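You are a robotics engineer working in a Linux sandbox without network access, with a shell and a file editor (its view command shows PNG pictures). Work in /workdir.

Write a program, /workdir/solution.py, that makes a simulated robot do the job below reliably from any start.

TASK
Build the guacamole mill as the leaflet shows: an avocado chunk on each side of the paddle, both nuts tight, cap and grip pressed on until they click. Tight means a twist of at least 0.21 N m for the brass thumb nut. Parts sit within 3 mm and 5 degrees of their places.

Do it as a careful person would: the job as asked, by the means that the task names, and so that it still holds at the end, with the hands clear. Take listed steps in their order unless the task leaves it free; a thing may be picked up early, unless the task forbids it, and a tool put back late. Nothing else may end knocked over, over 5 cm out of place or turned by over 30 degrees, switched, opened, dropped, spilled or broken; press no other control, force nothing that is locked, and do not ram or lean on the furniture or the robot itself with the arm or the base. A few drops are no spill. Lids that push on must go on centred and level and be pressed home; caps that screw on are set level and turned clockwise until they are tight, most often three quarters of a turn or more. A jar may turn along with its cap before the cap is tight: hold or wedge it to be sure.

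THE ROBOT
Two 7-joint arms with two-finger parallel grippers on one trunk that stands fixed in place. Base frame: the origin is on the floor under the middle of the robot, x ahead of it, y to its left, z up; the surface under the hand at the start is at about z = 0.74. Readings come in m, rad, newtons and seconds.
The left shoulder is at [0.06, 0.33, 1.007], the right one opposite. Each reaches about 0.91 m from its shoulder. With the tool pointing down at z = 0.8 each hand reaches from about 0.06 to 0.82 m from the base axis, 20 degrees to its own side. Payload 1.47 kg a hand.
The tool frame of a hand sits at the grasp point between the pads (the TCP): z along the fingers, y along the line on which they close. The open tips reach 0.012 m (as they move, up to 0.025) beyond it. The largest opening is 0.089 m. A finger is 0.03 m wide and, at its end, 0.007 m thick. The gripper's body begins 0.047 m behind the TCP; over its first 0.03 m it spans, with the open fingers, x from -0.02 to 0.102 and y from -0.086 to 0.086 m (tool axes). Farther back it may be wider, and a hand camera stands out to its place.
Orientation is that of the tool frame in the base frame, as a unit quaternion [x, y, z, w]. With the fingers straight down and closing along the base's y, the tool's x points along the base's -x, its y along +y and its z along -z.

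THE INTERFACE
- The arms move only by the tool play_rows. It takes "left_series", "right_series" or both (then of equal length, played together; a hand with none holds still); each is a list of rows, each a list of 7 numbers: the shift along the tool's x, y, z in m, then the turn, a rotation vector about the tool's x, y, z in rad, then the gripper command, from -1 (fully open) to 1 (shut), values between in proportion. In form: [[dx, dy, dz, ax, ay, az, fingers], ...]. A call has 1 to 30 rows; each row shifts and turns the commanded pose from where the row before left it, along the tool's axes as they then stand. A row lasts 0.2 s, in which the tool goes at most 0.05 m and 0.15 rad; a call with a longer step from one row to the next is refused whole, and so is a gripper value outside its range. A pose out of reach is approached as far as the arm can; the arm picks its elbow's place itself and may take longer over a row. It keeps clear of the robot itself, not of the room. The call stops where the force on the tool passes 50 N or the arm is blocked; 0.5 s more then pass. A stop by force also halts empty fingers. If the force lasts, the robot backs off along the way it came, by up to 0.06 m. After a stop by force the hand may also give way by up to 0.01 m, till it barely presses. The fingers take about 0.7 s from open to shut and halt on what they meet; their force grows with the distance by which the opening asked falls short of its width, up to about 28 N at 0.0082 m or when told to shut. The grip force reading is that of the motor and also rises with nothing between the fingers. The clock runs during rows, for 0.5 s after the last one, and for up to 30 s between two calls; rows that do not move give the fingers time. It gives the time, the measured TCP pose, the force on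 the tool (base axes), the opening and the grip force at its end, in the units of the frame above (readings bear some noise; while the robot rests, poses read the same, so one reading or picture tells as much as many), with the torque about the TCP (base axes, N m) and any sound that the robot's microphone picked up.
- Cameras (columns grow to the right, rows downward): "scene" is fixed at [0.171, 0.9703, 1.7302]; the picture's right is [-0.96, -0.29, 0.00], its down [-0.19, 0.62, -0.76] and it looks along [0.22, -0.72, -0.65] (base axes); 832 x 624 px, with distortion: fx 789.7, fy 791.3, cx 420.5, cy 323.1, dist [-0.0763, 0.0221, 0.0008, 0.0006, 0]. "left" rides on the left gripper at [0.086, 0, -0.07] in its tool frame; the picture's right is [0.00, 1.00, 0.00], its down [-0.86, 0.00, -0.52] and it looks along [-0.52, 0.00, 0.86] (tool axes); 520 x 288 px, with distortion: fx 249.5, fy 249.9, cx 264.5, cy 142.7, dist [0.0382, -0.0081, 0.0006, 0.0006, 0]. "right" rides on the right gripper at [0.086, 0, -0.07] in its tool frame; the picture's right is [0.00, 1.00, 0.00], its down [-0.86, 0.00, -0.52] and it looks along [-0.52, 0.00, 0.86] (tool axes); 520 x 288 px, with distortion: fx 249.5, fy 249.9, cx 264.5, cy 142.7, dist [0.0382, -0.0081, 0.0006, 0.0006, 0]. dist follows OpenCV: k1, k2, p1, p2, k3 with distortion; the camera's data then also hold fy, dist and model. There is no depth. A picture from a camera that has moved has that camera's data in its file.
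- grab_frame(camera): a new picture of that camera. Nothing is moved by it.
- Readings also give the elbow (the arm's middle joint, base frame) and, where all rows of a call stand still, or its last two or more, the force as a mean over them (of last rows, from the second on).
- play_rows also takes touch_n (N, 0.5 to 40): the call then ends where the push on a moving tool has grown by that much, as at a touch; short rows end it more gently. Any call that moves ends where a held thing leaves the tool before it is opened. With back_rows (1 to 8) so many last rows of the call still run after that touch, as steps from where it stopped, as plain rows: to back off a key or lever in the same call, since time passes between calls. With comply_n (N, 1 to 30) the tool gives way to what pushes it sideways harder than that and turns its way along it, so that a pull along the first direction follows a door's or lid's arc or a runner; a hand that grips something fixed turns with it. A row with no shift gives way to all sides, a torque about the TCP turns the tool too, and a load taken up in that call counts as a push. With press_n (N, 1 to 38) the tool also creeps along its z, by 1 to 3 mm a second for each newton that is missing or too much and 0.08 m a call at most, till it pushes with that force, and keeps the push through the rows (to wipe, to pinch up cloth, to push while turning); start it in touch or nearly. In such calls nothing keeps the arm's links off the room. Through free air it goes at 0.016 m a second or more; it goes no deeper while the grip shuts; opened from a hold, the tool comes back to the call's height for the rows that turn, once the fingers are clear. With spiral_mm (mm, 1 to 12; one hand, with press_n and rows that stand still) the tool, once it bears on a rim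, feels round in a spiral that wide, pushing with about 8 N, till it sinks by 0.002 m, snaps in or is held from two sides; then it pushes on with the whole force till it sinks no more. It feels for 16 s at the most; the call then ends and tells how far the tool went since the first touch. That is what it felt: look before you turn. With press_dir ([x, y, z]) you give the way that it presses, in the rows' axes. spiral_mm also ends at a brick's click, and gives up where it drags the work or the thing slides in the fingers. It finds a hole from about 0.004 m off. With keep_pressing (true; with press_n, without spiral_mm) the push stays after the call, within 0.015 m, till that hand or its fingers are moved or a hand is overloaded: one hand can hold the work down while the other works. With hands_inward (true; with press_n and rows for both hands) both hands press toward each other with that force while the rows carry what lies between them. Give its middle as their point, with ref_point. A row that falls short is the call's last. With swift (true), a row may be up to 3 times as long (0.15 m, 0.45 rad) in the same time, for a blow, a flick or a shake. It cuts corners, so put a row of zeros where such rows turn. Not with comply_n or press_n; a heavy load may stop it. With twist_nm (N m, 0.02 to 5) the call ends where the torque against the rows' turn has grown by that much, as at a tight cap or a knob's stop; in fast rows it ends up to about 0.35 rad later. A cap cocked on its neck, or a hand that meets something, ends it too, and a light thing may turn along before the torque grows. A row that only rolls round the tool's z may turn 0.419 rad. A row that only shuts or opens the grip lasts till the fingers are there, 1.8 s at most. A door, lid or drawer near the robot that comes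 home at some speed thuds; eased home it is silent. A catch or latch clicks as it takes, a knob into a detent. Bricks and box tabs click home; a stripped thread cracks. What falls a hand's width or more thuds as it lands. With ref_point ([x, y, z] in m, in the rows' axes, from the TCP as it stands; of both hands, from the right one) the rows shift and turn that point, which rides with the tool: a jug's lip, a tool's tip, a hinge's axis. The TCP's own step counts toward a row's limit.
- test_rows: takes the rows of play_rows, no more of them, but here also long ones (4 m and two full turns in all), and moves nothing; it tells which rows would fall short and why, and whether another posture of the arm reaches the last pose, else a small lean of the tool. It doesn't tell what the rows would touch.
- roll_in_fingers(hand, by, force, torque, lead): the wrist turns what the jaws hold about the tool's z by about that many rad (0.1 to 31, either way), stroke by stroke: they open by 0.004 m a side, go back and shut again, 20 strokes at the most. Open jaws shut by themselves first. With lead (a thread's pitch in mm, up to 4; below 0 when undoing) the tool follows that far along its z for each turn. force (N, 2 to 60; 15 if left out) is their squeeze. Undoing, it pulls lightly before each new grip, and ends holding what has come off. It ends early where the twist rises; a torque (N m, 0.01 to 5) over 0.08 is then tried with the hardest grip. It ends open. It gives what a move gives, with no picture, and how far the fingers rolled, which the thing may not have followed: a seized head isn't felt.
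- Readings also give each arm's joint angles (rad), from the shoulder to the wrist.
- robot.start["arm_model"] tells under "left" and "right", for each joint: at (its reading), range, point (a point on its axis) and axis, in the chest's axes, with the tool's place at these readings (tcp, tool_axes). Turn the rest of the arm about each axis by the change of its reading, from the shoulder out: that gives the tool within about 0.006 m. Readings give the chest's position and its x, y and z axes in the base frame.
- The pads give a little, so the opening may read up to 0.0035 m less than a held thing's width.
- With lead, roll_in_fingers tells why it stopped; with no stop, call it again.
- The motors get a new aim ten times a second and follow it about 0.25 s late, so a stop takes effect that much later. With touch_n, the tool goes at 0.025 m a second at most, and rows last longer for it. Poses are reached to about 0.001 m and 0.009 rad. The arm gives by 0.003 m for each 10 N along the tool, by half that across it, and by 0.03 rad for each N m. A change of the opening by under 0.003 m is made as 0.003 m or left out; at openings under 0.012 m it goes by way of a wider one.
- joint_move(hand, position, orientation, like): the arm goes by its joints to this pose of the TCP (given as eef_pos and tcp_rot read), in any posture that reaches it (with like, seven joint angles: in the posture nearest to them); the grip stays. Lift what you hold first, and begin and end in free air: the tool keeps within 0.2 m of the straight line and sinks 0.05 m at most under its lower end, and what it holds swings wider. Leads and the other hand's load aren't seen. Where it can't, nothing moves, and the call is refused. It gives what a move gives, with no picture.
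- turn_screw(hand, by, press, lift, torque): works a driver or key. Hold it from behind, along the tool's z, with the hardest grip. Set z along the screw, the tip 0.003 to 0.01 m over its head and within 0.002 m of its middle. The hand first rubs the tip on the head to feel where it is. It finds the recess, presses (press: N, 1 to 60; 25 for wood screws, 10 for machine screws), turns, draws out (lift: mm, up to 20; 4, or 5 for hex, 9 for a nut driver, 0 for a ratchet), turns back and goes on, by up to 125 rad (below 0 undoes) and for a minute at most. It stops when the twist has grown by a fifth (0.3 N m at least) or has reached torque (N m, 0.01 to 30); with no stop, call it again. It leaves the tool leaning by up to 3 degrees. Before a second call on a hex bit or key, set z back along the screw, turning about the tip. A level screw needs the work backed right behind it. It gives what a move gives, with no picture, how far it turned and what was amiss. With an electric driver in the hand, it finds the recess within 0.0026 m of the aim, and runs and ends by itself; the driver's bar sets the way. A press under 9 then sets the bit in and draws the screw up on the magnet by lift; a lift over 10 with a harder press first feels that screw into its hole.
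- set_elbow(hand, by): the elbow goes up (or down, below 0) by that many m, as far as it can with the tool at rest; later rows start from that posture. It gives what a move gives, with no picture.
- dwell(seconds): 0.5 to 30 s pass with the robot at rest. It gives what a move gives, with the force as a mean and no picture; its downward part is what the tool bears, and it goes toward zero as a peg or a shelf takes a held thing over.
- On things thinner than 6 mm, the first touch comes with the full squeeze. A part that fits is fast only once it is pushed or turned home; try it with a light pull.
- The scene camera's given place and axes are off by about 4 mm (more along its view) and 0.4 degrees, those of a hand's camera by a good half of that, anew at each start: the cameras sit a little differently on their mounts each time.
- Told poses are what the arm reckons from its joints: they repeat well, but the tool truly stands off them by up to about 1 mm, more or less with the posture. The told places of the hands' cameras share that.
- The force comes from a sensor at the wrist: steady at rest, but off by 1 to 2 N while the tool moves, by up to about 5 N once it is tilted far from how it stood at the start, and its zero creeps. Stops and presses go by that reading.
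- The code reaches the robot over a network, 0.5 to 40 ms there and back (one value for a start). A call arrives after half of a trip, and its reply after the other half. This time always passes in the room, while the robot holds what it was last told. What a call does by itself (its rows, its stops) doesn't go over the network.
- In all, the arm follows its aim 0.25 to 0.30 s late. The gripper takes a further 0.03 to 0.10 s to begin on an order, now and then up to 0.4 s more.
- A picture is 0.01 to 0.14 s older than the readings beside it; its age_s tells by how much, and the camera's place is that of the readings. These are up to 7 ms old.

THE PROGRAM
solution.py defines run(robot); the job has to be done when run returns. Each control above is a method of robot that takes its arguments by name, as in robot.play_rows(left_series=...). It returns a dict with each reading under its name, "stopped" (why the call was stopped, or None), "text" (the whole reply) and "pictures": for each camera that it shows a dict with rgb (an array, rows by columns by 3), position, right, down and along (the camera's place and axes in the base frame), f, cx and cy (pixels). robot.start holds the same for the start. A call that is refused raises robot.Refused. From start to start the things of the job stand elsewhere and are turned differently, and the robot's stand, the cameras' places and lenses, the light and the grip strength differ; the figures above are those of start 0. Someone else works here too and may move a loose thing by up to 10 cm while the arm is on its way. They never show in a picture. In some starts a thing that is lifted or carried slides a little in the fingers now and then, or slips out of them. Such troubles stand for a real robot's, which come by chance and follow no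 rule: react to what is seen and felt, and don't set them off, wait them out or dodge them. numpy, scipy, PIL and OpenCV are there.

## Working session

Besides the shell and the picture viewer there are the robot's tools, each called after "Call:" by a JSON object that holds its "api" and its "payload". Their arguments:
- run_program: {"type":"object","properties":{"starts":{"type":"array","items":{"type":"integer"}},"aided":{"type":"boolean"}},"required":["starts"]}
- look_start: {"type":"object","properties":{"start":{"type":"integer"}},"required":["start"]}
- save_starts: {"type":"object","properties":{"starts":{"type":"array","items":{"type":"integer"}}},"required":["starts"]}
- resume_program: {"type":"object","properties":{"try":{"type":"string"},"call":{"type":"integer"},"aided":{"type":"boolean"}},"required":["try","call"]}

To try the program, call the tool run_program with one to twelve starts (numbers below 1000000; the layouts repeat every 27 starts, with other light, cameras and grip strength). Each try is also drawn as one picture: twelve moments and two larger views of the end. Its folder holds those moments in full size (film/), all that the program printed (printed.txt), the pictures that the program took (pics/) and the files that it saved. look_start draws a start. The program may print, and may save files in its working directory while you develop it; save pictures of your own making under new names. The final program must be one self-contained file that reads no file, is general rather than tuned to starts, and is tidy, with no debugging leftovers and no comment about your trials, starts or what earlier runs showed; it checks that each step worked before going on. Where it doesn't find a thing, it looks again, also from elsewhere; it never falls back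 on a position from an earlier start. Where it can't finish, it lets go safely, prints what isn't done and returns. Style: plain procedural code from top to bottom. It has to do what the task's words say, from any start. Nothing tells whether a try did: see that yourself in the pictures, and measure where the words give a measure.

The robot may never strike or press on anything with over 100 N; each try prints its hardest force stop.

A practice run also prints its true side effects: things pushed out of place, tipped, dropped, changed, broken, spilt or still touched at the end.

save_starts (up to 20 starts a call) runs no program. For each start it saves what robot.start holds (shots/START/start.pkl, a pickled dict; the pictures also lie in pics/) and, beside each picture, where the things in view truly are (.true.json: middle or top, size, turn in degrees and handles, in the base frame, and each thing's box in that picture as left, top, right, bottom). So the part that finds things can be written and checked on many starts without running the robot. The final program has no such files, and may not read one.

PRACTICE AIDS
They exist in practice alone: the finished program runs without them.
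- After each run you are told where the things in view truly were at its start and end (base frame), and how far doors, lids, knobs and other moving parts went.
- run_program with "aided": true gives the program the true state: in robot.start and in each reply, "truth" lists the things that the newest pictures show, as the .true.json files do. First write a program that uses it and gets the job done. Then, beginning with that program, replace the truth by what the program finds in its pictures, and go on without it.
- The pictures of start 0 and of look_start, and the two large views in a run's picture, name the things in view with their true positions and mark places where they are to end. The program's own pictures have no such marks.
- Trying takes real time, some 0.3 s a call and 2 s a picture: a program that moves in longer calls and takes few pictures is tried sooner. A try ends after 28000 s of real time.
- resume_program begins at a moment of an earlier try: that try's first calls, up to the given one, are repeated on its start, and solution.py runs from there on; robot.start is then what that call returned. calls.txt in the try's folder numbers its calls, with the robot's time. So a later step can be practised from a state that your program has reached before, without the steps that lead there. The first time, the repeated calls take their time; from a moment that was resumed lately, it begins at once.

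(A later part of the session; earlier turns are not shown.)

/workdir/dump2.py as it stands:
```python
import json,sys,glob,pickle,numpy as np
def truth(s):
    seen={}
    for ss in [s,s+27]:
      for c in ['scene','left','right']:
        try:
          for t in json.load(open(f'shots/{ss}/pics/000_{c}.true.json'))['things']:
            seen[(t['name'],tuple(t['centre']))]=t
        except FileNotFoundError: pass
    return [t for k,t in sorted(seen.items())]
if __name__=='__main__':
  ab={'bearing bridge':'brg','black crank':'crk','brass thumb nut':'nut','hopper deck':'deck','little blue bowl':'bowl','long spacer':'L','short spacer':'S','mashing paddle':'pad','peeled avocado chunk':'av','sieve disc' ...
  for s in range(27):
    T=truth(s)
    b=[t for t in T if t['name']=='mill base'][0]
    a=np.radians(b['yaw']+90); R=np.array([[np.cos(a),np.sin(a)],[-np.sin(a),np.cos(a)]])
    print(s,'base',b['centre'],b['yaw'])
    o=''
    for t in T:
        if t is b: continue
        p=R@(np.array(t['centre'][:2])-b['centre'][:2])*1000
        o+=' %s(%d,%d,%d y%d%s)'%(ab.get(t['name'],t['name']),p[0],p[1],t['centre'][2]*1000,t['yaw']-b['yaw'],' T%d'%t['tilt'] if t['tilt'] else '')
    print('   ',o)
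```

```bash
cd /workdir; cat dev/50_seeing.py
```

```text
# ---------------------------------------------------------------- seeing the parts

def ramp(value, start, end):
    return np.clip((value - start) / (end - start), 0, 1)


def likeness(view, colour):
    """For each pixel, how much it looks like a colour, judged against the wood in the same picture."""
    if not view['maps']:
        logs = np.log(cv2.GaussianBlur(view['image'], (0, 0), 0.6) + 6)
        shades = np.stack([logs.mean(2), logs[..., 0] - logs[..., 1], logs[..., 1] - logs[..., 2]])
        wood = (np.abs(shades[1] - 0.24) < 0.12) & (np.abs(shades[2] - 0.5) < 0.2) & (shades[0] > np.median(shades[0]))
        usual = np.median(shades[:, wood], 1) if wood.mean() > 0.03 else [np.percentile(shades[0], 80), 0.23, 0.47]
        light, red, yellow = shades - np.float32(usual)[:, None, None]
        view['maps'] = {
            'red': ramp(red - 0.6 * yellow, 0.06, 0.2) * ramp(red, -0.04, 0.05) * ramp(light, -1.9, -1.4),
            'green': ramp(red, -0.12, -0.3) * ramp(yellow, -0.4, -0.15) * ramp(yellow + 3 * red, 0.05, -0.15),
            'avocado': ramp(yellow, 0.2, 0.55) * ramp(red, -0.04, -0.14) * ramp(yellow + 3 * red, -0.55, -0.3),
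            'brass': ramp(yellow, 0.17, 0.45) * ramp(red, -0.14, -0.04),
            'blue': ramp(yellow + red, -0.45, -0.85),
            'black': ramp(light + 2 * np.minimum(yellow + red, 0), -0.7, -1.15) * ramp(yellow + red, 0.22, 0.05)
            * ramp(yellow + red, -0.95, -0.7) * ramp(red, -0.36, -0.26),
            'grey': ramp(yellow + red, -0.1, -0.3) * ramp(yellow + red, -0.95, -0.7) * ramp(light, -0.9, -0.5),
            'paper': ramp(yellow + red, -0.1, -0.25) * ramp(light, -1.0, -0.6),
            'steel': ramp(yellow + red + 0.15 * light, 0.0, -0.25),
            'yellow': ramp(yellow, 0.17, 0.5), 'light': ramp(light, -1.0, 0.3), 'dark': ramp(light, -0.7, -2.4)}
        view['maps']['lit red'] = view['maps']['red'] * ramp(light, -1.4, -0.3)
        view['maps']['lit black'] = view['maps']['black'] * ramp(light, -1.8, -0.7)
    return view['maps'][colour]


def outline(view, points):
    """Spots along the outline of a convex piece, their pixels and outward normals, and the outline itself."""
    pixels = project(view, points)
    ring = cv2.convexHull(pixels.astype(np.float32), returnPoints=False)[:, 0]
    edges = pixels[np.roll(ring, -1)] - pixels[ring]
    lengths = np.linalg.norm(edges, axis=1) + 1e-9
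    ends = np.cumsum(lengths)
    marks = np.linspace(0, ends[-1], int(np.clip(ends[-1] / 3, 8, 200)), endpoint=False)
    edge = np.searchsorted(ends, marks, 'right')
    back = ((ends[edge] - marks) / lengths[edge])[:, None]
    spots = points[ring[edge]] * back + points[np.roll(ring, -1)[edge]] * (1 - back)
    normals = edges[edge, ::-1] * [1, -1] / lengths[edge, None]
    return spots, project(view, spots), normals, pixels[ring].astype(np.float32)


def depth_in(ring, pixels):
    """How far some pixels lie inside a convex outline."""
    normals = (np.roll(ring, -1, 0) - ring)[:, ::-1] * [1, -1]
    normals /= np.linalg.norm(normals, axis=1)[:, None] + 1e-9
    return ((ring * normals).sum(1) - pixels @ normals.T).min(1)


def contours(view, kind, pose):
    """The visible stretches of a part's edges: (colour, spots, pixels, normals away from the colour) for each."""
    edges = KINDS[kind]['edges']
    lines = [outline(view, apply(pose, piece['points'])) for piece in edges]
    found = []
    for piece, (spots, pixels, normals, _) in zip(edges, lines):
        seen = visible(view, spots)
        if np.ptp(piece['points'][:, 2]) == 0:
            seen &= unit(view['eye'][:3, 3] - spots[0]) @ pose[:3, 2] > 0.3
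        if piece['within'] is not None:
            seen &= depth_in(outline(view, apply(pose, piece['within']))[3], pixels) > 2
        for other, line in zip(edges, lines):
            if other is not piece and other['colour'] == piece['colour'] and np.ptp(other['points'][:, 2]) > 0:
                seen &= piece['inward'] | (depth_in(line[3], pixels) < -1)
        if seen.any():
            found.append((piece['colour'], spots[seen], pixels[seen], normals[seen] * (-1 if piece['inward'] else 1)))
    return found


def nudged(pose, centre, axes, change):
    """A pose shifted and turned about a centre, along the given axes."""
    spin = turn(axes @ change[3:])
    return frame(centre + spin @ (pose[:3, 3] - centre) + axes @ change[:3], spin @ pose[:3, :3])


def fit(kind, pose, views, shift, tip, axes=np.eye(3), centre=None, reaches=(8, 4, 2)):
    """Lays a part's outline on the edges in some pictures, with the doubt about its place (mm) and turn (degrees).

    Returns the pose, and the share of its visible outline that lies on edges of its colour."""
    spread = np.r_[np.multiply(shift, MM), np.radians(tip)] + 1e-6
    centre = apply(pose, KINDS[kind]['middle']) if centre is None else centre
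    change, share = np.zeros(6), 0.0
    for reach in reaches:
        now, rows = nudged(pose, centre, axes, change), []
        for view in views:
            for colour, spots, pixels, normals in contours(view, kind, now):
                offsets, strength = find_edges(view, pixels, normals, reach, likeness(view, colour))
                ways = [*axes.T[:, None], *np.cross(axes.T[:, None], spots - centre - axes @ change[:3])]
                effect = [((project(view, spots + 1e-4 * way) - pixels) * normals).sum(1) / 1e-4 for way in ways]
                rows.append(np.c_[np.transpose(effect), offsets, ramp(strength, 0.05, 0.4),
                                  np.full(len(spots), colour != 'steel' or kind == 'hopper')])
        rows = np.vstack(rows or [np.zeros((0, 9))])
        if rows[:, 8].sum() < 8:
            return now, 0.0
        weights = rows[:, 7] * (0.3 + 0.7 * rows[:, 8]) * min(0.25, 30 / len(rows))
        step, misses = robust_step(rows[:, :6], rows[:, 6], weights, spread, change, reach)
        change += step
        share = np.average(rows[:, 7] * (np.abs(misses) < 1.5), weights=rows[:, 8])
    return nudged(pose, centre, axes, change), share


def clear_pixels(view):
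    """The pixels that look at the table top and not at a finger."""
    if 'clear' not in view:
        height, width = view['image'].shape[:2]
        mask = np.zeros((height, width), np.uint8)
        mask[4:-4, 4:-4] = 1
        if 'bench' in STATE:
            spots = on_level(view, np.stack(np.meshgrid(np.arange(width), np.arange(height)), -1), TABLE_TOP)
            local = apply(inverse(STATE['bench']), spots)
            mask &= (local[..., 0] > TABLE_EDGE + 3 * MM) & (local[..., 1] > WALL + 10 * MM)
        for low, high in finger_boxes(view['opening']):
            box = np.stack(np.meshgrid(*np.transpose([low - 1.5 * MM, high + 1.5 * MM])), -1).reshape(-1, 3)
            cv2.fillConvexPoly(mask, cv2.convexHull(project(view, apply(view['tool'], box)).astype(np.int32)), 0)
        view['clear'] = mask.astype(np.float32)
    return view['clear']


def cover(kind, pose, views):
    """How well a part's shape covers a patch of its colour and no more, from 0 to 1."""
    scores, weights = [0.0], [0.1]
    for view in views:
        rings = [cv2.convexHull(project(view, apply(pose, solid)).astype(np.float32))[:, 0]
                 for solid in KINDS[kind]['solids']]
        low = np.maximum(np.vstack(rings).min(0) - 8, 0).astype(int)
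        high = np.maximum(np.vstack(rings).max(0) + 9, 0).astype(int)
        window = np.s_[low[1]:high[1], low[0]:high[0]]
        clear, like = clear_pixels(view)[window], likeness(view, KINDS[kind]['colour'])[window]
        if not clear.any():
            continue
        shape = np.zeros(clear.shape, np.uint8)
        for ring in rings:
            cv2.fillConvexPoly(shape, ((ring - low) * 16).astype(np.int32), 1, shift=4)
        for piece in KINDS[kind]['edges']:
            if piece['inward'] and (kind == 'deck' or piece['within'] is not None):
                hole = cv2.convexHull(project(view, apply(pose, piece['points'])).astype(np.float32))[:, 0]
                cv2.fillConvexPoly(shape, ((hole - low) * 16).astype(np.int32), 0, shift=4)
        inside = shape * clear
        beside = (cv2.dilate(shape, np.ones((13, 13))) - cv2.dilate(shape, np.ones((3, 3)))) * clear
        scores.append((like * inside).sum() / (inside.sum() + 1) - 1.5 * (like * beside).sum() / (beside.sum() + 1))
        weights.append(min(1, inside.sum() / (sum(map(cv2.contourArea, rings)) + 1)) ** 2)
    return np.average(scores, weights=weights)


def resting(kind, middle, heading, lean, lift):
    """The pose of a part that rests on the bench with its middle over a spot."""
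    axes = turn(Z * heading) @ turn(Y * np.radians(lean))
    pose = frame(middle - axes @ KINDS[kind]['middle'], axes)
    points = apply(pose, KINDS[kind]['body'])
    return shifted(pose, Z * (ground(middle) + lift * MM - points[:, 2].min()))


def mosaic(views, colour, z):
    """A colour's likeness on a level plane, as the mean over some pictures, and the spots of its cells."""
    spots = np.stack(np.meshgrid(np.arange(0.12, 0.92, 0.002), np.arange(-0.76, 0.6, 0.002), [z]), -1)[:, :, 0]
    total, weight = 0, 1e-3
    for view in views:
        pixels = project(view, spots)
        clear = sample(clear_pixels(view), pixels)
        total, weight = total + clear * sample(likeness(view, colour), pixels), weight + clear
    return np.float32(total / weight), spots


def seeds(kind, views, lean, lift):
    """Spots and headings at which a kind of part may rest."""
    height = resting(kind, STATE['bench'][:3, 3], 0, lean, lift) @ [*KINDS[kind]['middle'], 1]
    if kind == 'hopper':
        like, spots = mosaic(views, 'steel', BOARD_TOP + 0.045)
        away = np.hypot(*np.mgrid[-40:41, -40:41]) * 0.002
        wall, beside = np.abs(away - 0.056) < 0.007, np.abs(away - 0.073) < 0.005
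        like = cv2.filter2D(like, -1, wall / wall.sum() - beside / beside.sum(), borderType=cv2.BORDER_CONSTANT)
        return [(spot, 0.0) for spot in spots[(like == cv2.dilate(like, np.ones((31, 31)))) & (like > 0.12)]]
    like, spots = mosaic(views, 'brass' if kind == 'sieve' else KINDS[kind]['colour'], height[2] + 0.009 * (kind == 'sieve'))
    size = np.ptp(np.vstack(KINDS[kind]['solids']), axis=0).max()
    found = []
    for patch in cv2.findContours(np.uint8(like > 0.55), cv2.RETR_LIST, cv2.CHAIN_APPROX_NONE)[0]:
        (column, row), sides, angle = cv2.minAreaRect(patch)
        if (0.1 if KINDS[kind]['turns'] > 2 and kind != 'bowl' else 0.5) < max(sides) * 0.002 / size < 1.8:
            found.append((spots[0, 0] + 0.002 * np.array([column, row, 0]), np.radians(angle)))
    return found


def settle(kind, pose, views, shift=10, reaches=(8, 4, 2)):
    """Fits a part that rests on the bench; returns its pose and how well it shows."""
    heading = turn(Z * np.arctan2(pose[1, 2], pose[0, 2]))
    tips = (1, 15, 15) if 20 < lean_of(pose) < 80 else (0.2, 3, 15) if lean_of(pose) > 20 else (0.1, 0.1, 10)
    pose, share = fit(kind, pose, views, (shift, shift, 0.3 + 3 * (tips[1] > 5)), tips, heading, reaches=reaches)
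    under = ground(apply(pose, KINDS[kind]['body']))
    if under.min() < under.max() and len(views) > 1:
        tipped, better = fit(kind, pose, views, (4, 4, 4), (10, 10, 10), reaches=(6, 4, 3, 2))
        if better > share + 0.05 and np.linalg.norm(turn_of(tipped @ inverse(pose))) > 0.08:
            pose, share = tipped, better
    return pose, (share + cover(kind, pose, views)) / 2


def sightings(kind, views):
    """Where a kind of part seems to be in some pictures, as (score, kind, pose)."""
    found = []
    for lean, lift in KINDS[kind]['rests']:
        count = 8 if lean else 1 if KINDS[kind]['turns'] > 2 else 4
        for spot, angle in seeds(kind, views, lean, lift):
            poses = [resting(kind, spot, angle + 2 * np.pi * k / count, lean, lift) for k in range(count)]
            scores = [cover(kind, pose, views) for pose in poses]
            for index in np.argsort(scores)[-2:]:
                if scores[index] > 0.1:
                    pose, score = settle(kind, poses[index], views)
                    found.append((score, kind, pose))
    return found


def sort_out(found, known):
    """The best sightings that neither overlap a known part nor outnumber their kind, as new parts."""
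    parts = list(known)
    for score, kind, pose in sorted(found, key=lambda sighting: -sighting[0]):
        part = {'kind': kind, 'pose': pose, 'score': score, 'placed': False}
        clash = any(np.linalg.norm(body_of(other) - middle_of(part), axis=1).min() < 9 * MM
                    or np.linalg.norm(middle_of(other) - middle_of(part)) < 18 * MM for other in parts)
        if score > 0.3 and not clash and sum(other['kind'] == kind for other in parts) < KINDS[kind]['count']:
            parts.append(part)
    return parts[len(known):]
```

```bash
cd /workdir; cat dev/60_routes.py dev/dbg.py dev/e2.py dev/tool.py
```

```text
# ---------------------------------------------------------------- finding room for the hand

PARKED = {'right': frame([0.26, -0.35, 1.14], pointing_down(0)), 'left': frame([0.26, 0.56, 1.14], pointing_down(0.8))}
# The pegs and the paddle's socket on the board, and a fence before the things at the table's far left.
FIXTURES = np.vstack([*[lathe((4, 0), (4, 13), x=x, y=y) for x in (-5, 55) for y in (-330, -390)],
                      lathe((11, 0), (11, 16), x=-85, y=-345), slab(500, 1, 0, 100, y=545, spacing=12)])


class Setback(Exception):
    """A step did not go as planned."""


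def hand_boxes(opening):
    """The hand as boxes (low corner, high corner) in the tool's axes; the first four are its pads."""
    half, tip = opening / 2 / MM, tip_reach(opening) / MM
    finger = np.array([[[-15, half, tip - 11], [15, half + 7.5, tip]], [[-16, half, tip - 45], [16, half + 13.5, tip - 11]],
                       [[-13, half, tip - 55], [13, half + 24, tip - 45]], [[-13, half, tip - 66], [13, half + 38, tip - 55]],
                       [[-8, half + 10, -85], [8, 52 + 0.76 * half, tip - 63]]])
    fingers = np.stack([finger, np.sort(finger * [1, -1, 1], axis=1)], 1).reshape(-1, 2, 3)
    return MM * np.concatenate([fingers, [
        [[-24, -53, -70], [24, 53, -47]], [[-31, -53, -110], [31, 53, -70]], [[-40, -55, -230], [40, 55, -110]],
        [[-58, -18, -120], [-30, 18, -77]], [[73, -14, -100], [111, 14, -63]],
        [[55, -7, -112], [80, 7, -85]], [[30, -7, -130], [55, 7, -100]]]])


def box_corners(boxes):
    return np.stack([boxes[:, pick, [0, 1, 2]] for pick in np.ndindex(2, 2, 2)], 1).reshape(-1, 3)


def gap_to(points, pose, boxes):
    """The least distance from some points to boxes that ride on a pose, up to 5 cm."""
    local = apply(inverse(pose), points).astype(np.float32)
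    local = local[((local > boxes[:, 0].min(0) - 0.05) & (local < boxes[:, 1].max(0) + 0.05)).all(1)]
    gaps = [np.maximum(np.maximum(low - local, local - high), 0) for low, high in boxes.astype(np.float32)]
    return np.sqrt(min((gap * gap).sum(1).min(initial=0.0025) for gap in gaps))


def headroom(pose, boxes):
    """The least distance of boxes that ride on a pose from the bench, and from the wall less a margin."""
    points = apply(pose, box_corners(boxes))
    return min((points[:, 2] - ground(points)).min(), apply(inverse(STATE['bench']), points)[:, 1].min() - WALL - 0.012)


def obstacles(*but):
    """Points on all that stands on the bench, but for some parts."""
    rim = slab(*(BOARD_HIGH - BOARD_LOW) / MM, 0, 0)[::2] + [*(BOARD_LOW + BOARD_HIGH) / 2, 0]
    rim = rim[np.isclose(rim[:, :2], BOARD_LOW).any(1) | np.isclose(rim[:, :2], BOARD_HIGH).any(1)]
    points = np.vstack([apply(STATE['bench'], np.vstack([FIXTURES, rim])), *STATE['cradles'],
                        *[body_of(part) for part in STATE['parts'] if not any(part is other for other in but)]])
    return points[np.unique(np.round(points / 0.003) @ [1e6, 1e3, 1], return_index=True)[1]]


def arm_gaps(hand, angles, points):
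    """For rows of joint angles: the least distance of forearm and wrist from some points and from the wall."""
    joints = arm_frames(hand, angles)[1]
    balls = np.stack([joints[:, 3], (joints[:, 3] + joints[:, 4]) / 2, joints[:, 4], joints[:, 6]], 1)
    radii = np.array([0.1, 0.095, 0.095, 0.06])
    to_wall = apply(inverse(STATE['bench']), balls)[..., 1] - WALL
    return (np.minimum(cKDTree(points).query(balls, distance_upper_bound=0.16)[0], to_wall) - radii).min(1)


def judge(hand, poses, openings, points, rise, least=1.5 * MM):
    """What each tool pose costs, coming down on it from above: infinite if it is out of reach or has no room."""
    poses = np.array(poses)
    angles, good = postures(hand, poses)
    above, good_above = postures(hand, [shifted(pose, Z * rise) for pose in poses], angles)
    good &= good_above & (np.abs(above - angles).max(1) < 0.5 + 3 * rise) & (arm_gaps(hand, angles, points) > 0.005)
    costs = np.full(len(poses), np.inf)
    shapes = [hand_boxes(opening) for opening in openings]
    for index in np.flatnonzero(good):
        if min(headroom(poses[index], boxes) for boxes in shapes) < least:
            continue
        gap = 0.05
        for height in np.linspace(0, rise, int(rise / 0.03) + 2):
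            gap = min(gap, gap_to(points, shifted(poses[index], Z * height), shapes[0]) + height / 20) if gap > least else 0
        if gap > least:
            costs[index] = 4 * np.exp(-gap / 0.005) + 0.1 * angles[index, 6] ** 2 + 0.3 * abs(angles[index, 4])
    return costs


def route_is_clear(hand, stations, points):
    """Whether the hand and its load stay clear while the joints go evenly from each posture to the next."""
    path = np.vstack([np.linspace(a, b, int(np.abs(b - a).max() / 0.06) + 3) for a, b in zip(stations, stations[1:])])
    poses = arm_frames(hand, path)[0]
    shapes = [(np.eye(4), hand_boxes(float(reading(hand, 'width'))))]
    if STATE['held']:
        body = KINDS[STATE['held']['part']['kind']]['body']
        shapes.append((STATE['held']['pose'], np.array([[body.min(0), body.max(0)]])))
    return arm_gaps(hand, path, points).min() > -0.01 and all(
        min(gap_to(points, pose @ place, boxes), headroom(pose @ place, boxes)) > 0.022
        for pose in poses[np.argsort(poses[:, 2, 3])] for place, boxes in shapes)


def travel(hand, goal):
    """Takes the tool to a pose by the lowest clear route: straight up, across by the joints, straight down."""
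    other = HANDS[hand == 'right']
    if np.linalg.norm(STATE['aim'][other][:3, 3] - PARKED[other][:3, 3]) > 0.01 and goal is not PARKED[hand]:
        travel(other, PARKED[other])
    points = obstacles(*[STATE['held']['part']] if STATE['held'] else [])
    rises = np.array([0, 0.02, 0.045, 0.08, 0.12, 0.16, 0.2, 0.25])
    starts, ends = ([shifted(pose, Z * rise) for rise in rises] for pose in (STATE['aim'][hand], goal))
    leaving, can_leave = postures(hand, starts, reading(hand, 'joint angles'))
    leaving[0], can_leave[0] = reading(hand, 'joint angles'), True
    arriving, can_arrive = postures(hand, ends, postures(hand, [goal])[0][0])
    detours = [[], *[[frame([0.42, y, 1.16], pointing_down(0))] for y in (0.2 if hand == 'left' else -0.2,)]]
    for detour in detours:
        by_way = list(postures(hand, detour)[0]) if detour else []
        for up, down in sorted(np.ndindex(len(rises), len(rises)), key=lambda pair: rises[list(pair)].sum()):
            if can_leave[:up + 1].all() and can_arrive[:down + 1].all() and route_is_clear(
                    hand, [leaving[up], *by_way, arriving[down]], points):
                stopped = up and move(hand, starts[up], stride=0.03)
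                for pose, angles in zip([*detour, ends[down]], [*by_way, arriving[down]]):
                    stopped = stopped or swing_to(hand, pose, angles)
                stopped = stopped or down and move(hand, goal, stride=0.03)
                if stopped:
                    raise Setback(f'the {hand} hand was stopped on its way: {stopped}')
                return
    raise Setback(f'no clear route for the {hand} hand')


def hands_for(spot):
    """The hands that may work at a spot, the handier one first."""
    return ('left', 'right') if spot[1] > STATE['bench'][1, 3] + 0.12 else ('right', 'left')[:1 + (spot[1] > -0.2)]


def view_of(spot, distance, heading=None, dips=(90, 75, 60), hand=None):
    """Takes a picture of a spot from the handiest place, if given with the camera toward a heading."""
    points = obstacles()
    headings = np.arange(12) * np.pi / 6 if heading is None else heading + np.radians([0, -15, 15, -30, 30, -50, 50])
    for hand in [hand] if hand else hands_for(spot):
        for dip in np.radians(dips):
            axes = [pointing_down(angle, dip - np.pi / 2 + CAMERA_DIP) for angle in headings]
            poses = [frame(spot - tool @ apply(CAMERA_MOUNT, Z * distance), tool) for tool in axes]
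            costs = judge(hand, poses, [float(reading(hand, 'width'))], points, 0.02, least=0.02)
            costs += 0 if heading is None else 3 * np.abs(headings - heading)
            if np.isfinite(costs.min()):
                travel(hand, poses[costs.argmin()])
                return look(hand)
    return None


import pickle as _pk, time as _tm
np.set_printoptions(precision=4, suppress=True, linewidth=170)
_command = command
_LOG = {'n': 0}
def log(*a):
    with open('log.txt', 'a') as f: print('%6.1f' % STATE['readings']['time'], *a, file=f)
def command(name, **k):
    _LOG['n'] += 1
    r = _command(name, **k)
    h = k.get('hand') or k.get('camera') or ('left' if 'left_series' in k else 'right')
    if name == 'grab_frame':
        _pk.dump({'pic': r['pictures'][h], 'hand': h, 'width': STATE['readings'][h + '_width'], 'mount': STATE['mount'].get(h), 'truth': r.get('truth'), 'tag': _LOG.get('tag'), 'parts': STATE.get('parts'), 'held': STATE.get('held')}, open('v%03d.pkl' % _LOG['n'], 'wb'))
        log('#%d' % _LOG['n'], 'look', h, _LOG.get('tag'))
    elif name != 'test_rows':
        o = {a: b for a, b in k.items() if not a.endswith('series') and a not in ('hand', 'position', 'orientation', 'like')}
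        extra = {a: b for a, b in r.items() if not a.startswith(('left_', 'right_', 'chest')) and a not in ('time', 'text', 'stopped', 'pictures', 'truth')}
        log('#%d' % _LOG['n'], name, h[0], o or '', np.array(r[h + '_eef_pos']), 'F', r[h + '_ft_force'], 'T', r[h + '_ft_torque'], 'w', r[h + '_width'], r[h + '_gripper_force'], r['stopped'] or '', extra or '')
    return r


def aim_camera(h, target, dist, heading, dip):
    """camera looks at target from the side 'heading' (deg), dip below the horizontal (deg); camera on the low side"""
    R = pointing_down(np.radians(heading), np.radians(dip - 90) + CAMERA_DIP)
    cam = R @ CAMERA_MOUNT[:3, 2]
    return frame(np.array(target) - cam * dist - R @ CAMERA_MOUNT[:3, 3], R)
def goto(h, g, up=0.12):
    hi = shifted(g, Z * max(0, min(up, 1.08 - g[2, 3])))
    q, ok = postures(h, [hi, g])
    log('goto', g[:3, 3], q[0], ok)
    if not ok.all(): return False
    cur = STATE['aim'][h]
    if cur[2, 3] < 0.98: move(h, shifted(cur, Z * min(0.15, 1.0 - cur[2, 3])), stride=0.045)
    try: swing_to(h, hi, q[0])
    except Exception as e: log('refused', e); return False
    return not move(h, g, stride=0.04)
def run(robot):
    get_ready(robot)
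    T = {t['name']: t for t in robot.start['truth']}
    bx, by, _ = T['mill base']['centre']
    log(bx, by)
    b = np.array([bx, by, 0])
    goto('left', frame([0.3, 0.42, 1.1], pointing_down(0.3)))
    h = 'right'
    if bx < 0.6:
        for hd in (-90, 0, 90):
            for z in (0.83, 0.93):
                _LOG['tag'] = 'bridge %d %.2f' % (hd, z)
                g = frame(b + [-0.17, 0.0, z], pointing_down(np.radians(hd)))
                if (goto(h, g) if z < 0.9 else not move(h, g)): look(h)
        for hd in (-100, 0, 100):
            _LOG['tag'] = 'rod %d' % hd
            if goto(h, frame(b + [0, -0.092, 1.01], pointing_down(np.radians(hd)))): look(h)
        h = 'left'
        goto('right', frame([0.3, -0.33, 1.1], pointing_down(0)))
        for hd in (-90, 0, 90):
            for z in (0.83, 0.93):
                _LOG['tag'] = 'bridge %d %.2f' % (hd, z)
                g = frame(b + [-0.17, 0.0, z], pointing_down(np.radians(hd)))
                if (goto(h, g) if z < 0.9 else not move(h, g)): look(h)
    else:
        for h, name, tgt, dist, hd in [('right', 'paddle', [-0.085, -0.345, 0.82], 0.2, 125), ('right', 'chunks', [-0.13, -0.2, 0.77], 0.19, 130), ('right', 'crank', [-0.185, 0.07, 0.775], 0.16, 260), ('right', 'grip', [-0.19, -0.08, 0.775], 0.16, 260),
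                                  ('right', 'sieve', [-0.15, 0.2, 0.77], 0.19, 270), ('right', 'bowl', [0.025, -0.22, 0.78], 0.22, 140), ('left', 'hopper', [-0.133, 0.37, 0.79], 0.24, 130), ('left', 'crank', [-0.185, 0.07, 0.775], 0.16, 120)]:
            _LOG['tag'] = name
            if name == 'hopper': goto('right', frame([0.3, -0.33, 1.1], pointing_down(0)))
            for dh in (0, 15, -15, 30, -30, 45, -45):
                g = aim_camera(h, b + tgt, dist, hd + dh, 14)
                if postures(h, [g, shifted(g, Z * 0.12)])[1].all():
                    if goto(h, g): look(h)
                    break
            else: log('no posture', name)
import sys,pickle,glob,json,os
for f in sorted(glob.glob('/workdir/dev/[1-7][0-9]_*.py')): exec(compile(open(f).read(),f,'exec'))
np.set_printoptions(precision=4,suppress=True,linewidth=170)
def start_mount(s,h):
    st=pickle.load(open(f'/workdir/shots/{s}/start.pkl','rb'))
    return calibrate([make_view(st['pictures'][h],0.089,CAMERA_MOUNT)])
def oldview(run,name,s,h,w=0.089):
    return make_view(pickle.load(open(f'/workdir/runs/{run}/{name}.pkl','rb')),w,start_mount(s,h))
def rectify(v,o,a,b,ra,rb,res,grid=0.005):
    A,B=np.meshgrid(np.arange(ra[0],ra[1],res),np.arange(rb[1],rb[0],-res))
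    uv=project(v,np.array(o)+A[...,None]*np.array(a)+B[...,None]*np.array(b)).astype(np.float32)
    im=cv2.remap(v['image'],uv[...,0],uv[...,1],cv2.INTER_CUBIC)
    im=(255*(im.clip(0,255)/255)**0.8).astype(np.uint8)[:,:,::-1].copy(); ov=im.copy()
    for k in range(-60,61):
        col=(0,0,255) if k==0 else (255,0,0) if k%2==0 else (255,255,0)
        c=int(round((k*grid-ra[0])/res)); cv2.line(ov,(c,0),(c,im.shape[0]),col,1)
        c=int(round((rb[1]-k*grid)/res)); cv2.line(ov,(0,c),(im.shape[1],c),col,1)
    return cv2.addWeighted(im,0.65,ov,0.35,0)
def side(v,o,ra,rb,res,grid=0.005):
    d=unit((np.array(o)-v['eye'][:3,3])*[1,1,0]); return rectify(v,o,np.cross(d,Z),Z,ra,rb,res,grid)
def tile(ims,out='/workdir/m.png',W=1900):
    rows=[[]];x=0
    for i in ims:
        if x+i.shape[1]>W and rows[-1]: rows.append([]);x=0
        rows[-1].append(i);x+=i.shape[1]+4
    H=sum(max(i.shape[0] for i in r)+4 for r in rows);Wd=max(sum(i.shape[1]+4 for i in r) for r in rows);O=np.zeros((H,Wd,3),np.uint8);y=0
    for r in rows:
        x=0
        for i in r: O[y:y+i.shape[0],x:x+i.shape[1]]=i;x+=i.shape[1]+4
        y+=max(i.shape[0] for i in r)+4
    cv2.imwrite(out,O)
class Fake:
    class Refused(Exception): pass
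    def __init__(s,n): s.start=pickle.load(open(f'/workdir/shots/{n}/start.pkl','rb'))
def load(path):
    d=pickle.load(open(path,'rb')); v=make_view(d['pic'],d['width'] if d['width'] is not None else 0.089,d['mount']); v['rec']=d; v['name']=path; return v
def views(run): return [load(f) for f in sorted(glob.glob(f'/workdir/runs/{run}/v*.pkl'))]
def show(v,scale=1,text=None):
    im=cv2.resize((255*(v['image'].clip(0,255)/255)**0.8).astype(np.uint8)[:,:,::-1],None,fx=scale,fy=scale,interpolation=cv2.INTER_CUBIC).copy()
    cv2.putText(im,text or (os.path.basename(v['name'])[:4]+' '+str(v['rec']['tag'])),(3,14),0,0.5,(0,255,255),1); return im
def tri(*pairs):
    A=np.zeros((3,3));B=np.zeros(3)
    for v,px in pairs:
        d=unit(rays(v,px));M=np.eye(3)-np.outer(d,d);A+=M;B+=M@v['eye'][:3,3]
    return np.linalg.solve(A,B)
NAMES={'mill base':'base','little blue bowl':'bowl','hopper deck':'deck','steel hopper':'hopper','sieve disc':'sieve','mashing paddle':'paddle','peeled avocado chunk':'chunk','bearing bridge':'bridge','black crank':'crank','brass thumb nut':'nut','brass shaft cap':'cap','green crank grip':'grip','long spacer':'long spacer','short spacer':'short spacer','mill leaflet':'leaflet'}
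def true_pose(t):
    k=NAMES[t['name']]; b=KINDS[k]['body']; c=(b.min(0)+b.max(0))/2
    R=turn(Z*np.radians(t['yaw']+90))
    return k,frame(np.array(t['centre'])-R@c,R)
def draw(im,v,kind,pose,scale,col=(0,255,0)):
    for c,sp,px,n in contours(v,kind,pose):
        for p in px: cv2.circle(im,tuple(np.round(((p+.5)*scale-.5)*16).astype(int).tolist()),10,col,-1,cv2.LINE_AA,4)
def crop(im,v,kind,pose,scale,pad=14):
    p=project(v,apply(pose,KINDS[kind]['body'])); lo=np.maximum((p.min(0)-pad)*scale,0).astype(int); hi=np.maximum((p.max(0)+pad)*scale,1).astype(int); return im[lo[1]:hi[1],lo[0]:hi[0]].copy()
def surveys():
    out={}
    for s in (0,1,2,5,7,11,12,14):
        out[s]=[]
        for n,h in (('s0','left'),('s1','right'),('s2','right')):
            v=oldview(f'008_start{s}',n,s,h); v['truth']=pickle.load(open(f'/workdir/runs/008_start{s}/{n}.pkl','rb'))['truth']; v['name']=f'{s}{n}'; v['rec']={'tag':''}; out[s].append(v)
    return out
sys.path.insert(0,'/workdir')
def alltruth(s,V=()):
    T={}
    for f in glob.glob(f'/workdir/shots/{s%27}/pics/*.true.json'):
        for t in json.load(open(f))['things']: T[t['name'],tuple(np.round(t['centre'],2))]=t
    for v in V:
        for t in v.get('truth') or []: T[t['name'],tuple(np.round(t['centre'],2))]=t
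    return [t for t in T.values() if t['name'] in NAMES]
def compare(parts,T):
    o=''; used=set()
    for p in parts:
        b=KINDS[p['kind']]['body']; c=apply(p['pose'],(b.min(0)+b.max(0))/2)
        C=[t for t in T if NAMES[t['name']]==p['kind']]
        if not C: o+=' ?%s(%.2f,%s,L%d)'%(p['kind'],p['score'],np.round(c,3),lean_of(p['pose'])); continue
        t=min(C,key=lambda t:np.linalg.norm(c-t['centre'])); e=(c-t['centre'])*1000; used.add(id(t))
        dl=min(lean_of(p['pose']),180-lean_of(p['pose']))-min(t['tilt'],180-t['tilt'])
        if np.abs(e).max()>3.5 or abs(dl)>6 or p['score']<0.5: o+=' %s(%.2f e%s L%d/%d)'%(p['kind'],p['score'],np.round(e).astype(int),lean_of(p['pose']),t['tilt'])
    for k in KINDS:
        n=sum(p['kind']==k for p in parts)
        if n<KINDS[k]['count'] and k!='leaflet': o+=' MISSING '+k
    return o
```

View /workdir/start0/pics/000_scene.png

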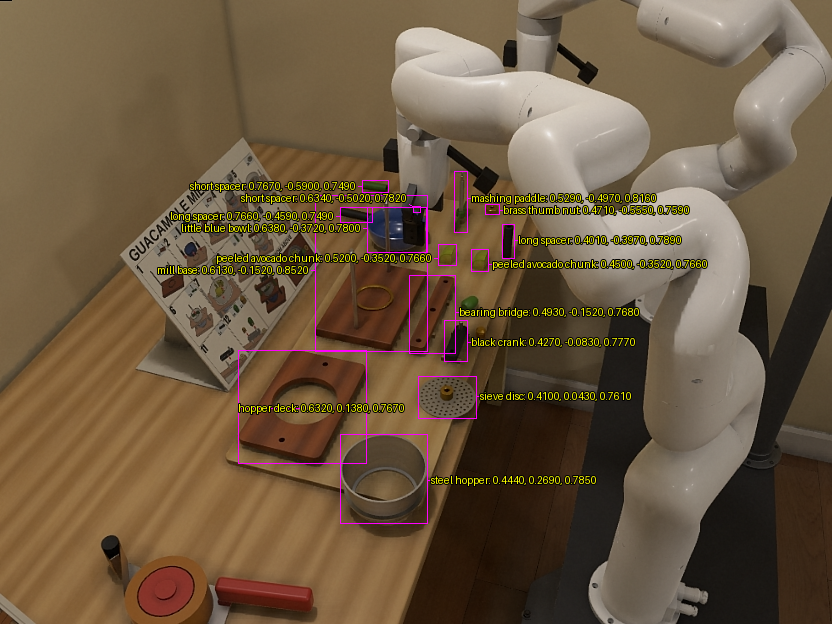

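```bash
cd /workdir; python3 dump2.py | head -70; ls shots | wc -l; ls runs; ls shots/0 shots/0/pics
```

```text
0 base [0.613, -0.152, 0.852] -90.0
     brg(-120,0,768 y0) crk(-186,68,777 y0) nut(-142,-403,759 y108) nut(24,-438,752 y49 T50) deck(19,290,767 y0) bowl(25,-220,780 y0) L(-211,-245,789 y-90) L(153,-307,749 y-5 T90) pad(-83,-345,816 y0) av(-162,-199,766 y0) av(-92,-199,766 y0) S(21,-350,782 y190) S(154,-437,749 y179 T90) sv(-203,195,761 y240) hop(-168,421,785 y75)
1 base [0.564, -0.042, 0.852] -91.0
     brg(-120,0,768 y0) crk(-185,67,777 y0) brass shaft cap(-221,4,761 y193) nut(-232,-295,752 y116 T52) nut(0,-362,759 y-86) deck(17,290,767 y0) bowl(25,-219,780 y0) L(-117,-421,789 y-42) L(93,-331,789 y257) pad(-83,-345,816 y0) av(-162,-200,766 y0) av(-92,-200,766 y0) S(-179,-252,782 y-74) S(-78,-268,782 y43) sv(-151,204,761 y0) hop(-152,349,785 y0)
2 base [0.515, 0.0, 0.852] -90.0
     brg(-120,0,768 y0) crk(-185,69,777 y0) nut(-134,-396,759 y67) nut(51,-349,759 y48) deck(20,290,767 y0) bowl(25,-220,780 y0) L(127,-238,777 y-39) L(156,-417,749 y4 T90) pad(-85,-345,816 y0) av(-163,-200,766 y0) av(-93,-200,766 y0) S(-209,-198,782 y-47) S(69,-476,749 y90 T90) sv(-150,205,761 y0) hop(-150,350,785 y0)
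3 base [0.565, -0.05, 0.852] -90.0
     brg(-119,0,768 y0) crk(-184,69,777 y0) nut(-221,-400,759 y217) nut(-182,-283,759 y-78) deck(20,290,767 y0) bowl(134,-298,774 y8 T13) L(-167,-469,749 y89 T90) L(116,-185,777 y222) pad(-84,-345,816 y0) av(-162,-200,766 y0) av(-92,-200,766 y0) S(-98,-418,782 y-84) S(44,-478,749 y-86 T90) sv(-191,206,761 y242) hop(-138,419,785 y85)
4 base [0.465, 0.0, 0.852] -90.0
     brg(-120,0,768 y0) crk(-185,69,777 y0) brass shaft cap(-169,-135,761 y172) nut(-212,-279,759 y-60) nut(-21,-405,759 y-28) deck(19,290,767 y0) bowl(33,-225,780 y261) L(-150,-420,789 y127) L(142,-86,755 y167 T85) pad(-85,-345,816 y0) av(-163,-200,766 y0) av(-93,-200,766 y0) S(51,-473,749 y-87 T90) S(97,-345,782 y24) sv(-183,202,761 y-14) hop(-183,384,785 y142)
5 base [0.465, -0.05, 0.852] -90.0
     brg(-120,0,768 y0) crk(-185,69,777 y0) nut(-196,-441,750 y-10 T30) nut(-39,-356,759 y-20) deck(19,290,767 y0) bowl(24,-220,780 y0) L(-127,-271,789 y167) L(114,-312,777 y-4) pad(-85,-345,816 y0) av(-163,-200,766 y0) av(-93,-200,766 y0) S(-218,-190,782 y-43) S(-50,-420,782 y64) sv(-150,205,761 y0) hop(-181,393,785 y248)
6 base [0.459, -0.153, 0.852] -91.0
     brg(-120,0,768 y0) crk(-185,67,777 y0) nut(-128,-289,759 y-20) nut(-7,-429,759 y-32) deck(17,290,767 y0) bowl(25,-219,780 y0) L(58,-344,789 y154) L(120,-66,777 y-47) pad(-82,-345,816 y0) av(-162,-200,766 y0) av(-92,-200,766 y0) S(-129,-360,782 y-79) S(-71,-418,782 y206) sv(-206,207,761 y188) hop(-161,413,785 y221)
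7 base [0.615, -0.05, 0.852] -90.0
     brg(-120,0,768 y0) crk(-185,69,777 y0) nut(-235,-279,749 y170 T25) nut(-165,-289,759 y71) deck(20,290,767 y0) bowl(25,-220,780 y0) L(84,-410,789 y-71) L(134,-255,777 y43) pad(-84,-345,816 y0) av(-162,-200,766 y0) av(-92,-200,766 y0) S(-192,-382,782 y57) S(21,-409,782 y134) sv(-192,205,761 y13) hop(-184,387,785 y-8)
8 base [0.565, -0.05, 0.852] -90.0
     brg(-119,0,768 y0) crk(-184,69,777 y0) nut(-211,-419,759 y205) nut(-158,-361,759 y262) deck(20,290,767 y0) bowl(25,-220,780 y0) L(-234,-293,777 y231) L(19,-313,789 y-39) pad(-84,-345,816 y0) av(-162,-200,766 y0) av(-92,-200,766 y0) S(-28,-359,782 y252) S(137,-412,749 y183 T90) sv(-149,205,761 y0) hop(-176,369,785 y161)
9 base [0.563, -0.063, 0.852] -90.0
     brg(-119,-1,768 y0) crk(-184,68,777 y0) nut(-219,-392,759 y-4) nut(-206,-271,759 y238) deck(19,290,767 y0) bowl(26,-219,780 y0) L(92,-371,789 y161) L(131,-277,777 y251) pad(-82,-346,816 y0) av(-161,-201,766 y0) av(-91,-201,766 y0) S(-108,-426,782 y130) S(-19,-314,782 y243) sv(-171,209,761 y102) hop(-181,418,785 y237)
10 base [0.613, -0.1, 0.852] -89.0
     brg(-120,0,768 y0) crk(-184,68,777 y0) nut(-188,-393,759 y103) nut(-137,-336,759 y143) deck(19,289,767 y0) bowl(44,-202,780 y102) L(-18,-362,789 y97) L(101,-317,789 y265) pad(-83,-345,816 y0) av(-162,-201,766 y0) av(-92,-200,766 y0) S(-207,-283,782 y90) S(-94,-253,782 y83) sv(-150,203,761 y0) hop(-154,369,785 y266)
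11 base [0.508, -0.06, 0.852] -90.0
     brg(-120,1,768 y0) crk(-185,69,777 y0) nut(-33,-427,759 y235) nut(110,-350,754 y155 T65) deck(20,290,767 y0) bowl(24,-220,780 y0) L(-223,-304,789 y150) L(54,-330,789 y0) pad(-86,-345,816 y0) av(-164,-199,766 y0) av(-94,-200,766 y0) S(-139,-256,782 y206) S(82,-429,782 y66) sv(-165,231,761 y13) hop(-191,439,781 y187 T10)
12 base [0.565, -0.098, 0.852] -90.0
     brg(-119,0,768 y0) crk(-184,69,777 y0) brass shaft cap(-57,141,761 y8) nut(-166,-417,759 y193) nut(43,-357,759 y87) nut(44,-357,759 y87) deck(19,290,767 y0) bowl(25,-220,780 y0) L(-112,-419,789 y193) L(94,-328,789 y255) L(95,-328,789 y255) pad(-84,-345,816 y0) pad(-83,-345,816 y0) av(-162,-199,766 y0) av(-92,-199,766 y0) S(-209,-418,782 y6) S(146,-410,749 y178 T90) sv(-149,205,761 y0) hop(-188,436,782 y-74 T10)
13 base [0.515, 0.0, 0.852] -90.0
     brg(-120,0,768 y0) crk(-185,69,777 y0) nut(-233,-408,753 y-31 T53) nut(-175,-402,759 y124) deck(20,290,767 y0) bowl(25,-220,780 y0) L(-185,-314,789 y-54) L(77,-327,789 y51) pad(-85,-345,816 y0) av(-164,-200,766 y0) av(-94,-200,766 y0) S(-200,-254,782 y134) S(-32,-427,782 y-76) sv(-186,206,761 y-17) hop(-168,415,785 y44)
14 base [0.515, -0.1, 0.852] -90.0
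     brg(-120,0,768 y0) crk(-185,69,777 y0) nut(-210,-345,759 y75) nut(-34,-444,754 y-85 T90) deck(20,290,767 y0) bowl(53,-197,780 y2) L(95,-306,789 y11) L(157,-349,749 y180 T90) pad(-85,-345,816 y0) av(-163,-199,766 y0) av(-93,-199,766 y0) S(-115,-425,782 y69) S(58,-421,782 y62) sv(-205,198,761 y64) hop(-175,378,785 y-16)
15 base [0.465, 0.05, 0.852] -90.0
     brg(-120,0,768 y0) crk(-185,68,777 y0) nut(-161,-260,759 y85) nut(-89,-425,759 y118) deck(19,290,767 y0) bowl(24,-220,780 y0) L(-5,-330,789 y0) L(123,-251,777 y-40) pad(-85,-345,816 y0) av(-163,-200,766 y0) av(-93,-200,766 y0) S(-159,-423,782 y-72) S(13,-461,749 y260 T90) sv(-201,194,761 y172) hop(-159,375,785 y-52)
16 base [0.565, -0.05, 0.852] -90.0
     brg(-119,0,768 y0) crk(-184,69,777 y0) nut(-192,-396,759 y228) nut(114,-384,752 y-53 T50) deck(20,290,767 y0) bowl(25,-220,780 y0) L(-39,-319,789 y249) L(117,-144,777 y84) pad(-84,-345,816 y0) av(-162,-200,766 y0) av(-92,-200,766 y0) S(-208,-296,782 y44) S(-50,-468,749 y267 T90) sv(-149,205,761 y0) hop(-149,350,785 y0)
17 base [0.615, -0.05, 0.852] -90.0
     brg(-120,0,768 y0) crk(-185,69,777 y0) nut(-221,-422,759 y166) nut(70,-438,752 y157 T52) deck(20,290,767 y0) bowl(43,-231,780 y97) L(-176,-256,789 y-39) L(11,-335,789 y-89) pad(-84,-345,816 y0) av(-162,-200,766 y0) av(-92,-200,766 y0) S(-168,-395,782 y46) S(-95,-466,749 y90 T90) sv(-149,205,761 y0) hop(-179,386,785 y71)
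18 base [0.655, -0.1, 0.852] -90.0
     brg(-120,-1,768 y0) crk(-185,68,777 y0) nut(-173,-410,759 y239) nut(-157,-319,759 y180) deck(19,290,767 y0) bowl(27,-220,780 y0) L(149,-349,749 y-6 T90) L(151,-316,749 y180 T90) pad(-82,-346,816 y0) av(-162,-200,766 y0) av(-92,-200,766 y0) S(-60,-464,749 y-85 T90) S(84,-429,782 y6) sv(-151,204,761 y0) hop(-133,369,785 y93)
19 base [0.565, -0.1, 0.852] -90.0
     brg(-119,0,768 y0) crk(-184,69,777 y0) nut(-198,-352,759 y95) nut(-157,-403,759 y-70) deck(20,290,767 y0) bowl(25,-220,780 y0) L(19,-427,789 y-26) L(66,-317,789 y-80) pad(-84,-345,816 y0) av(-163,-199,766 y0) av(-93,-199,766 y0) S(-136,-310,782 y162) S(-6,-366,782 y84) sv(-196,196,761 y231) hop(-151,374,785 y-8)
20 base [0.515, -0.1, 0.852] -90.0
     brg(-120,0,768 y0) crk(-185,69,777 y0) nut(-234,-237,752 y-35 T51) nut(-194,-417,759 y200) deck(20,290,767 y0) bowl(25,-220,780 y0) L(-134,-271,789 y243) L(154,-252,777 y-88) pad(-85,-345,816 y0) av(-164,-199,766 y0) av(-94,-199,766 y0) S(34,-461,750 y257 T90) S(75,-473,749 y83 T90) sv(-181,235,761 y165) hop(-167,418,785 y237)
21 base [0.515, 0.0, 0.852] -90.0
     brg(-120,0,768 y0) crk(-185,69,777 y0) nut(-155,-401,759 y53) nut(-41,-395,759 y173) deck(20,290,767 y0) bowl(52,-208,780 y71) L(-55,-248,789 y105) L(36,-309,789 y5) pad(-85,-345,816 y0) av(-163,-200,766 y0) av(-93,-200,766 y0) S(-235,-267,770 y27) S(-122,-349,782 y158) sv(-150,205,761 y0) hop(-148,414,785 y2)
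22 base [0.565, -0.15, 0.852] -90.0
     brg(-119,0,768 y0) crk(-184,68,777 y0) nut(-182,-302,759 y101) nut(-128,-404,759 y5) deck(20,290,767 y0) bowl(25,-220,780 y0) L(94,-474,749 y95 T90) L(147,-277,777 y13) pad(-84,-345,816 y0) av(-163,-199,766 y0) av(-93,-199,766 y0) S(-82,-469,749 y269 T90) S(-41,-412,782 y228) sv(-178,229,761 y218) hop(-148,417,785 y189)
23 base [0.563, -0.141, 0.852] -89.0
     brg(-120,0,768 y0) crk(-185,68,777 y0) nut(-145,-427,759 y-14) nut(-31,-378,759 y169) deck(19,289,767 y0) bowl(25,-219,780 y0) L(-131,-314,789 y174) L(145,-285,777 y58) pad(-84,-345,816 y0) av(-162,-200,766 y0) av(-92,-200,766 y0) S(-205,-397,782 y126) S(-120,-362,782 y23) sv(-184,191,761 y14) hop(-150,349,785 y0)
24 base [0.51, -0.059, 0.852] -90.0
     brg(-120,0,768 y0) crk(-185,69,777 y0) nut(-166,-279,759 y-8) nut(-118,-425,759 y181) deck(21,290,767 y0) bowl(11,-205,780 y-14) L(-215,-414,789 y184) L(160,-261,777 y-3) pad(-86,-344,816 y0) av(-164,-199,766 y0) av(-94,-199,766 y0) S(-211,-278,782 y262) S(59,-348,782 y10) sv(-192,194,761 y90) hop(-159,411,785 y175)
25 base [0.615, -0.05, 0.852] -90.0
     brg(-120,0,768 y0) crk(-185,69,777 y0) nut(-214,-262,759 y242) nut(101,-349,759 y260) deck(20,290,767 y0) bowl(25,-220,780 y0) L(-206,-307,789 y-79) L(123,-263,777 y-40) pad(-84,-345,816 y0) av(-162,-200,766 y0) av(-92,-200,766 y0) S(-74,-268,782 y-65) S(105,-473,749 y-90 T90) sv(-134,195,761 y208) hop(-175,378,785 y127)
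26 base [0.615, -0.05, 0.852] -90.0
     brg(-120,0,768 y0) crk(-185,69,777 y0) nut(-205,-332,759 y197) nut(-75,-444,754 y270 T90) deck(20,290,767 y0) bowl(35,-206,780 y-15) L(65,-380,789 y-28) L(154,-291,777 y-89) pad(-84,-345,816 y0) av(-162,-200,766 y0) av(-92,-200,766 y0) S(-69,-252,782 y17) S(13,-416,782 y134) sv(-187,222,761 y99) hop(-191,393,785 y-54)
40
003_start3
004_start4
005_start4
006_start4
007_start3
008_start0
008_start1
008_start11
008_start12
008_start14
008_start2
008_start5
008_start7
009_start1
009_start12
009_start18
009_start9
010_start1
010_start12
shots/0:
pics
start.pkl

shots/0/pics:
000_left.json
000_left.png
000_left.true.json
000_right.json
000_right.png
000_right.true.json
000_scene.json
000_scene.png
000_scene.true.json
```

```bash
cd /workdir; ls pics | head -50; ls runs/003_start3 runs/005_start4 runs/007_start3 runs/009_start1 | head -120
```

```text
l0_2.png
l0_5.png
l0_8.png
l1_2.png
l1_5.png
l1_8.png
l2_2.png
l2_5.png
l2_8.png
runs/003_start3:
pics

runs/005_start4:
calls.txt
film
film.png
l0_2.pkl
l0_2.png
l0_5.pkl
l0_5.png
l0_8.pkl
l0_8.png
l1_2.pkl
l1_2.png
l1_5.pkl
l1_5.png
l1_8.pkl
l1_8.png
l2_2.pkl
l2_2.png
l2_5.pkl
l2_5.png
l2_8.pkl
l2_8.png
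pics
printed.txt
solution.py

runs/007_start3:
calls.txt
f0.pkl
f0.png
f20.pkl
f20.png
f50.pkl
f50.png
film
film.png
g0.pkl
g0.png
g1.pkl
g1.png
g2.pkl
g2.png
g3.pkl
g3.png
g4.pkl
g4.png
log.pkl
pics
printed.txt
sc.pkl
sc.png
solution.py

runs/009_start1:
calls.txt
film
film.png
log.txt
pics
printed.txt
solution.py
v002.pkl
v004.pkl
v006.pkl
v008.pkl
v011.pkl
v013.pkl
```

```bash
cd /workdir; python3 -c "
import cv2,numpy as np
ims=[cv2.resize(cv2.imread(f'pics/l{i}_{j}.png'),None,fx=1,fy=1) for i in range(3) for j in (2,5,8)]
print([i.shape for i in ims])
h=min(i.shape[0] for i in ims);w=min(i.shape[1] for i in ims)
ims=[cv2.resize(i,(640,int(640*i.shape[0]/i.shape[1]))) for i in ims]
cv2.imwrite('m.png',np.vstack([np.hstack(ims[3*k:3*k+3]) for k in range(3)]))"
```

```text
[(288, 520, 3), (288, 520, 3), (288, 520, 3), (288, 520, 3), (288, 520, 3), (288, 520, 3), (288, 520, 3), (288, 520, 3), (288, 520, 3)]
```

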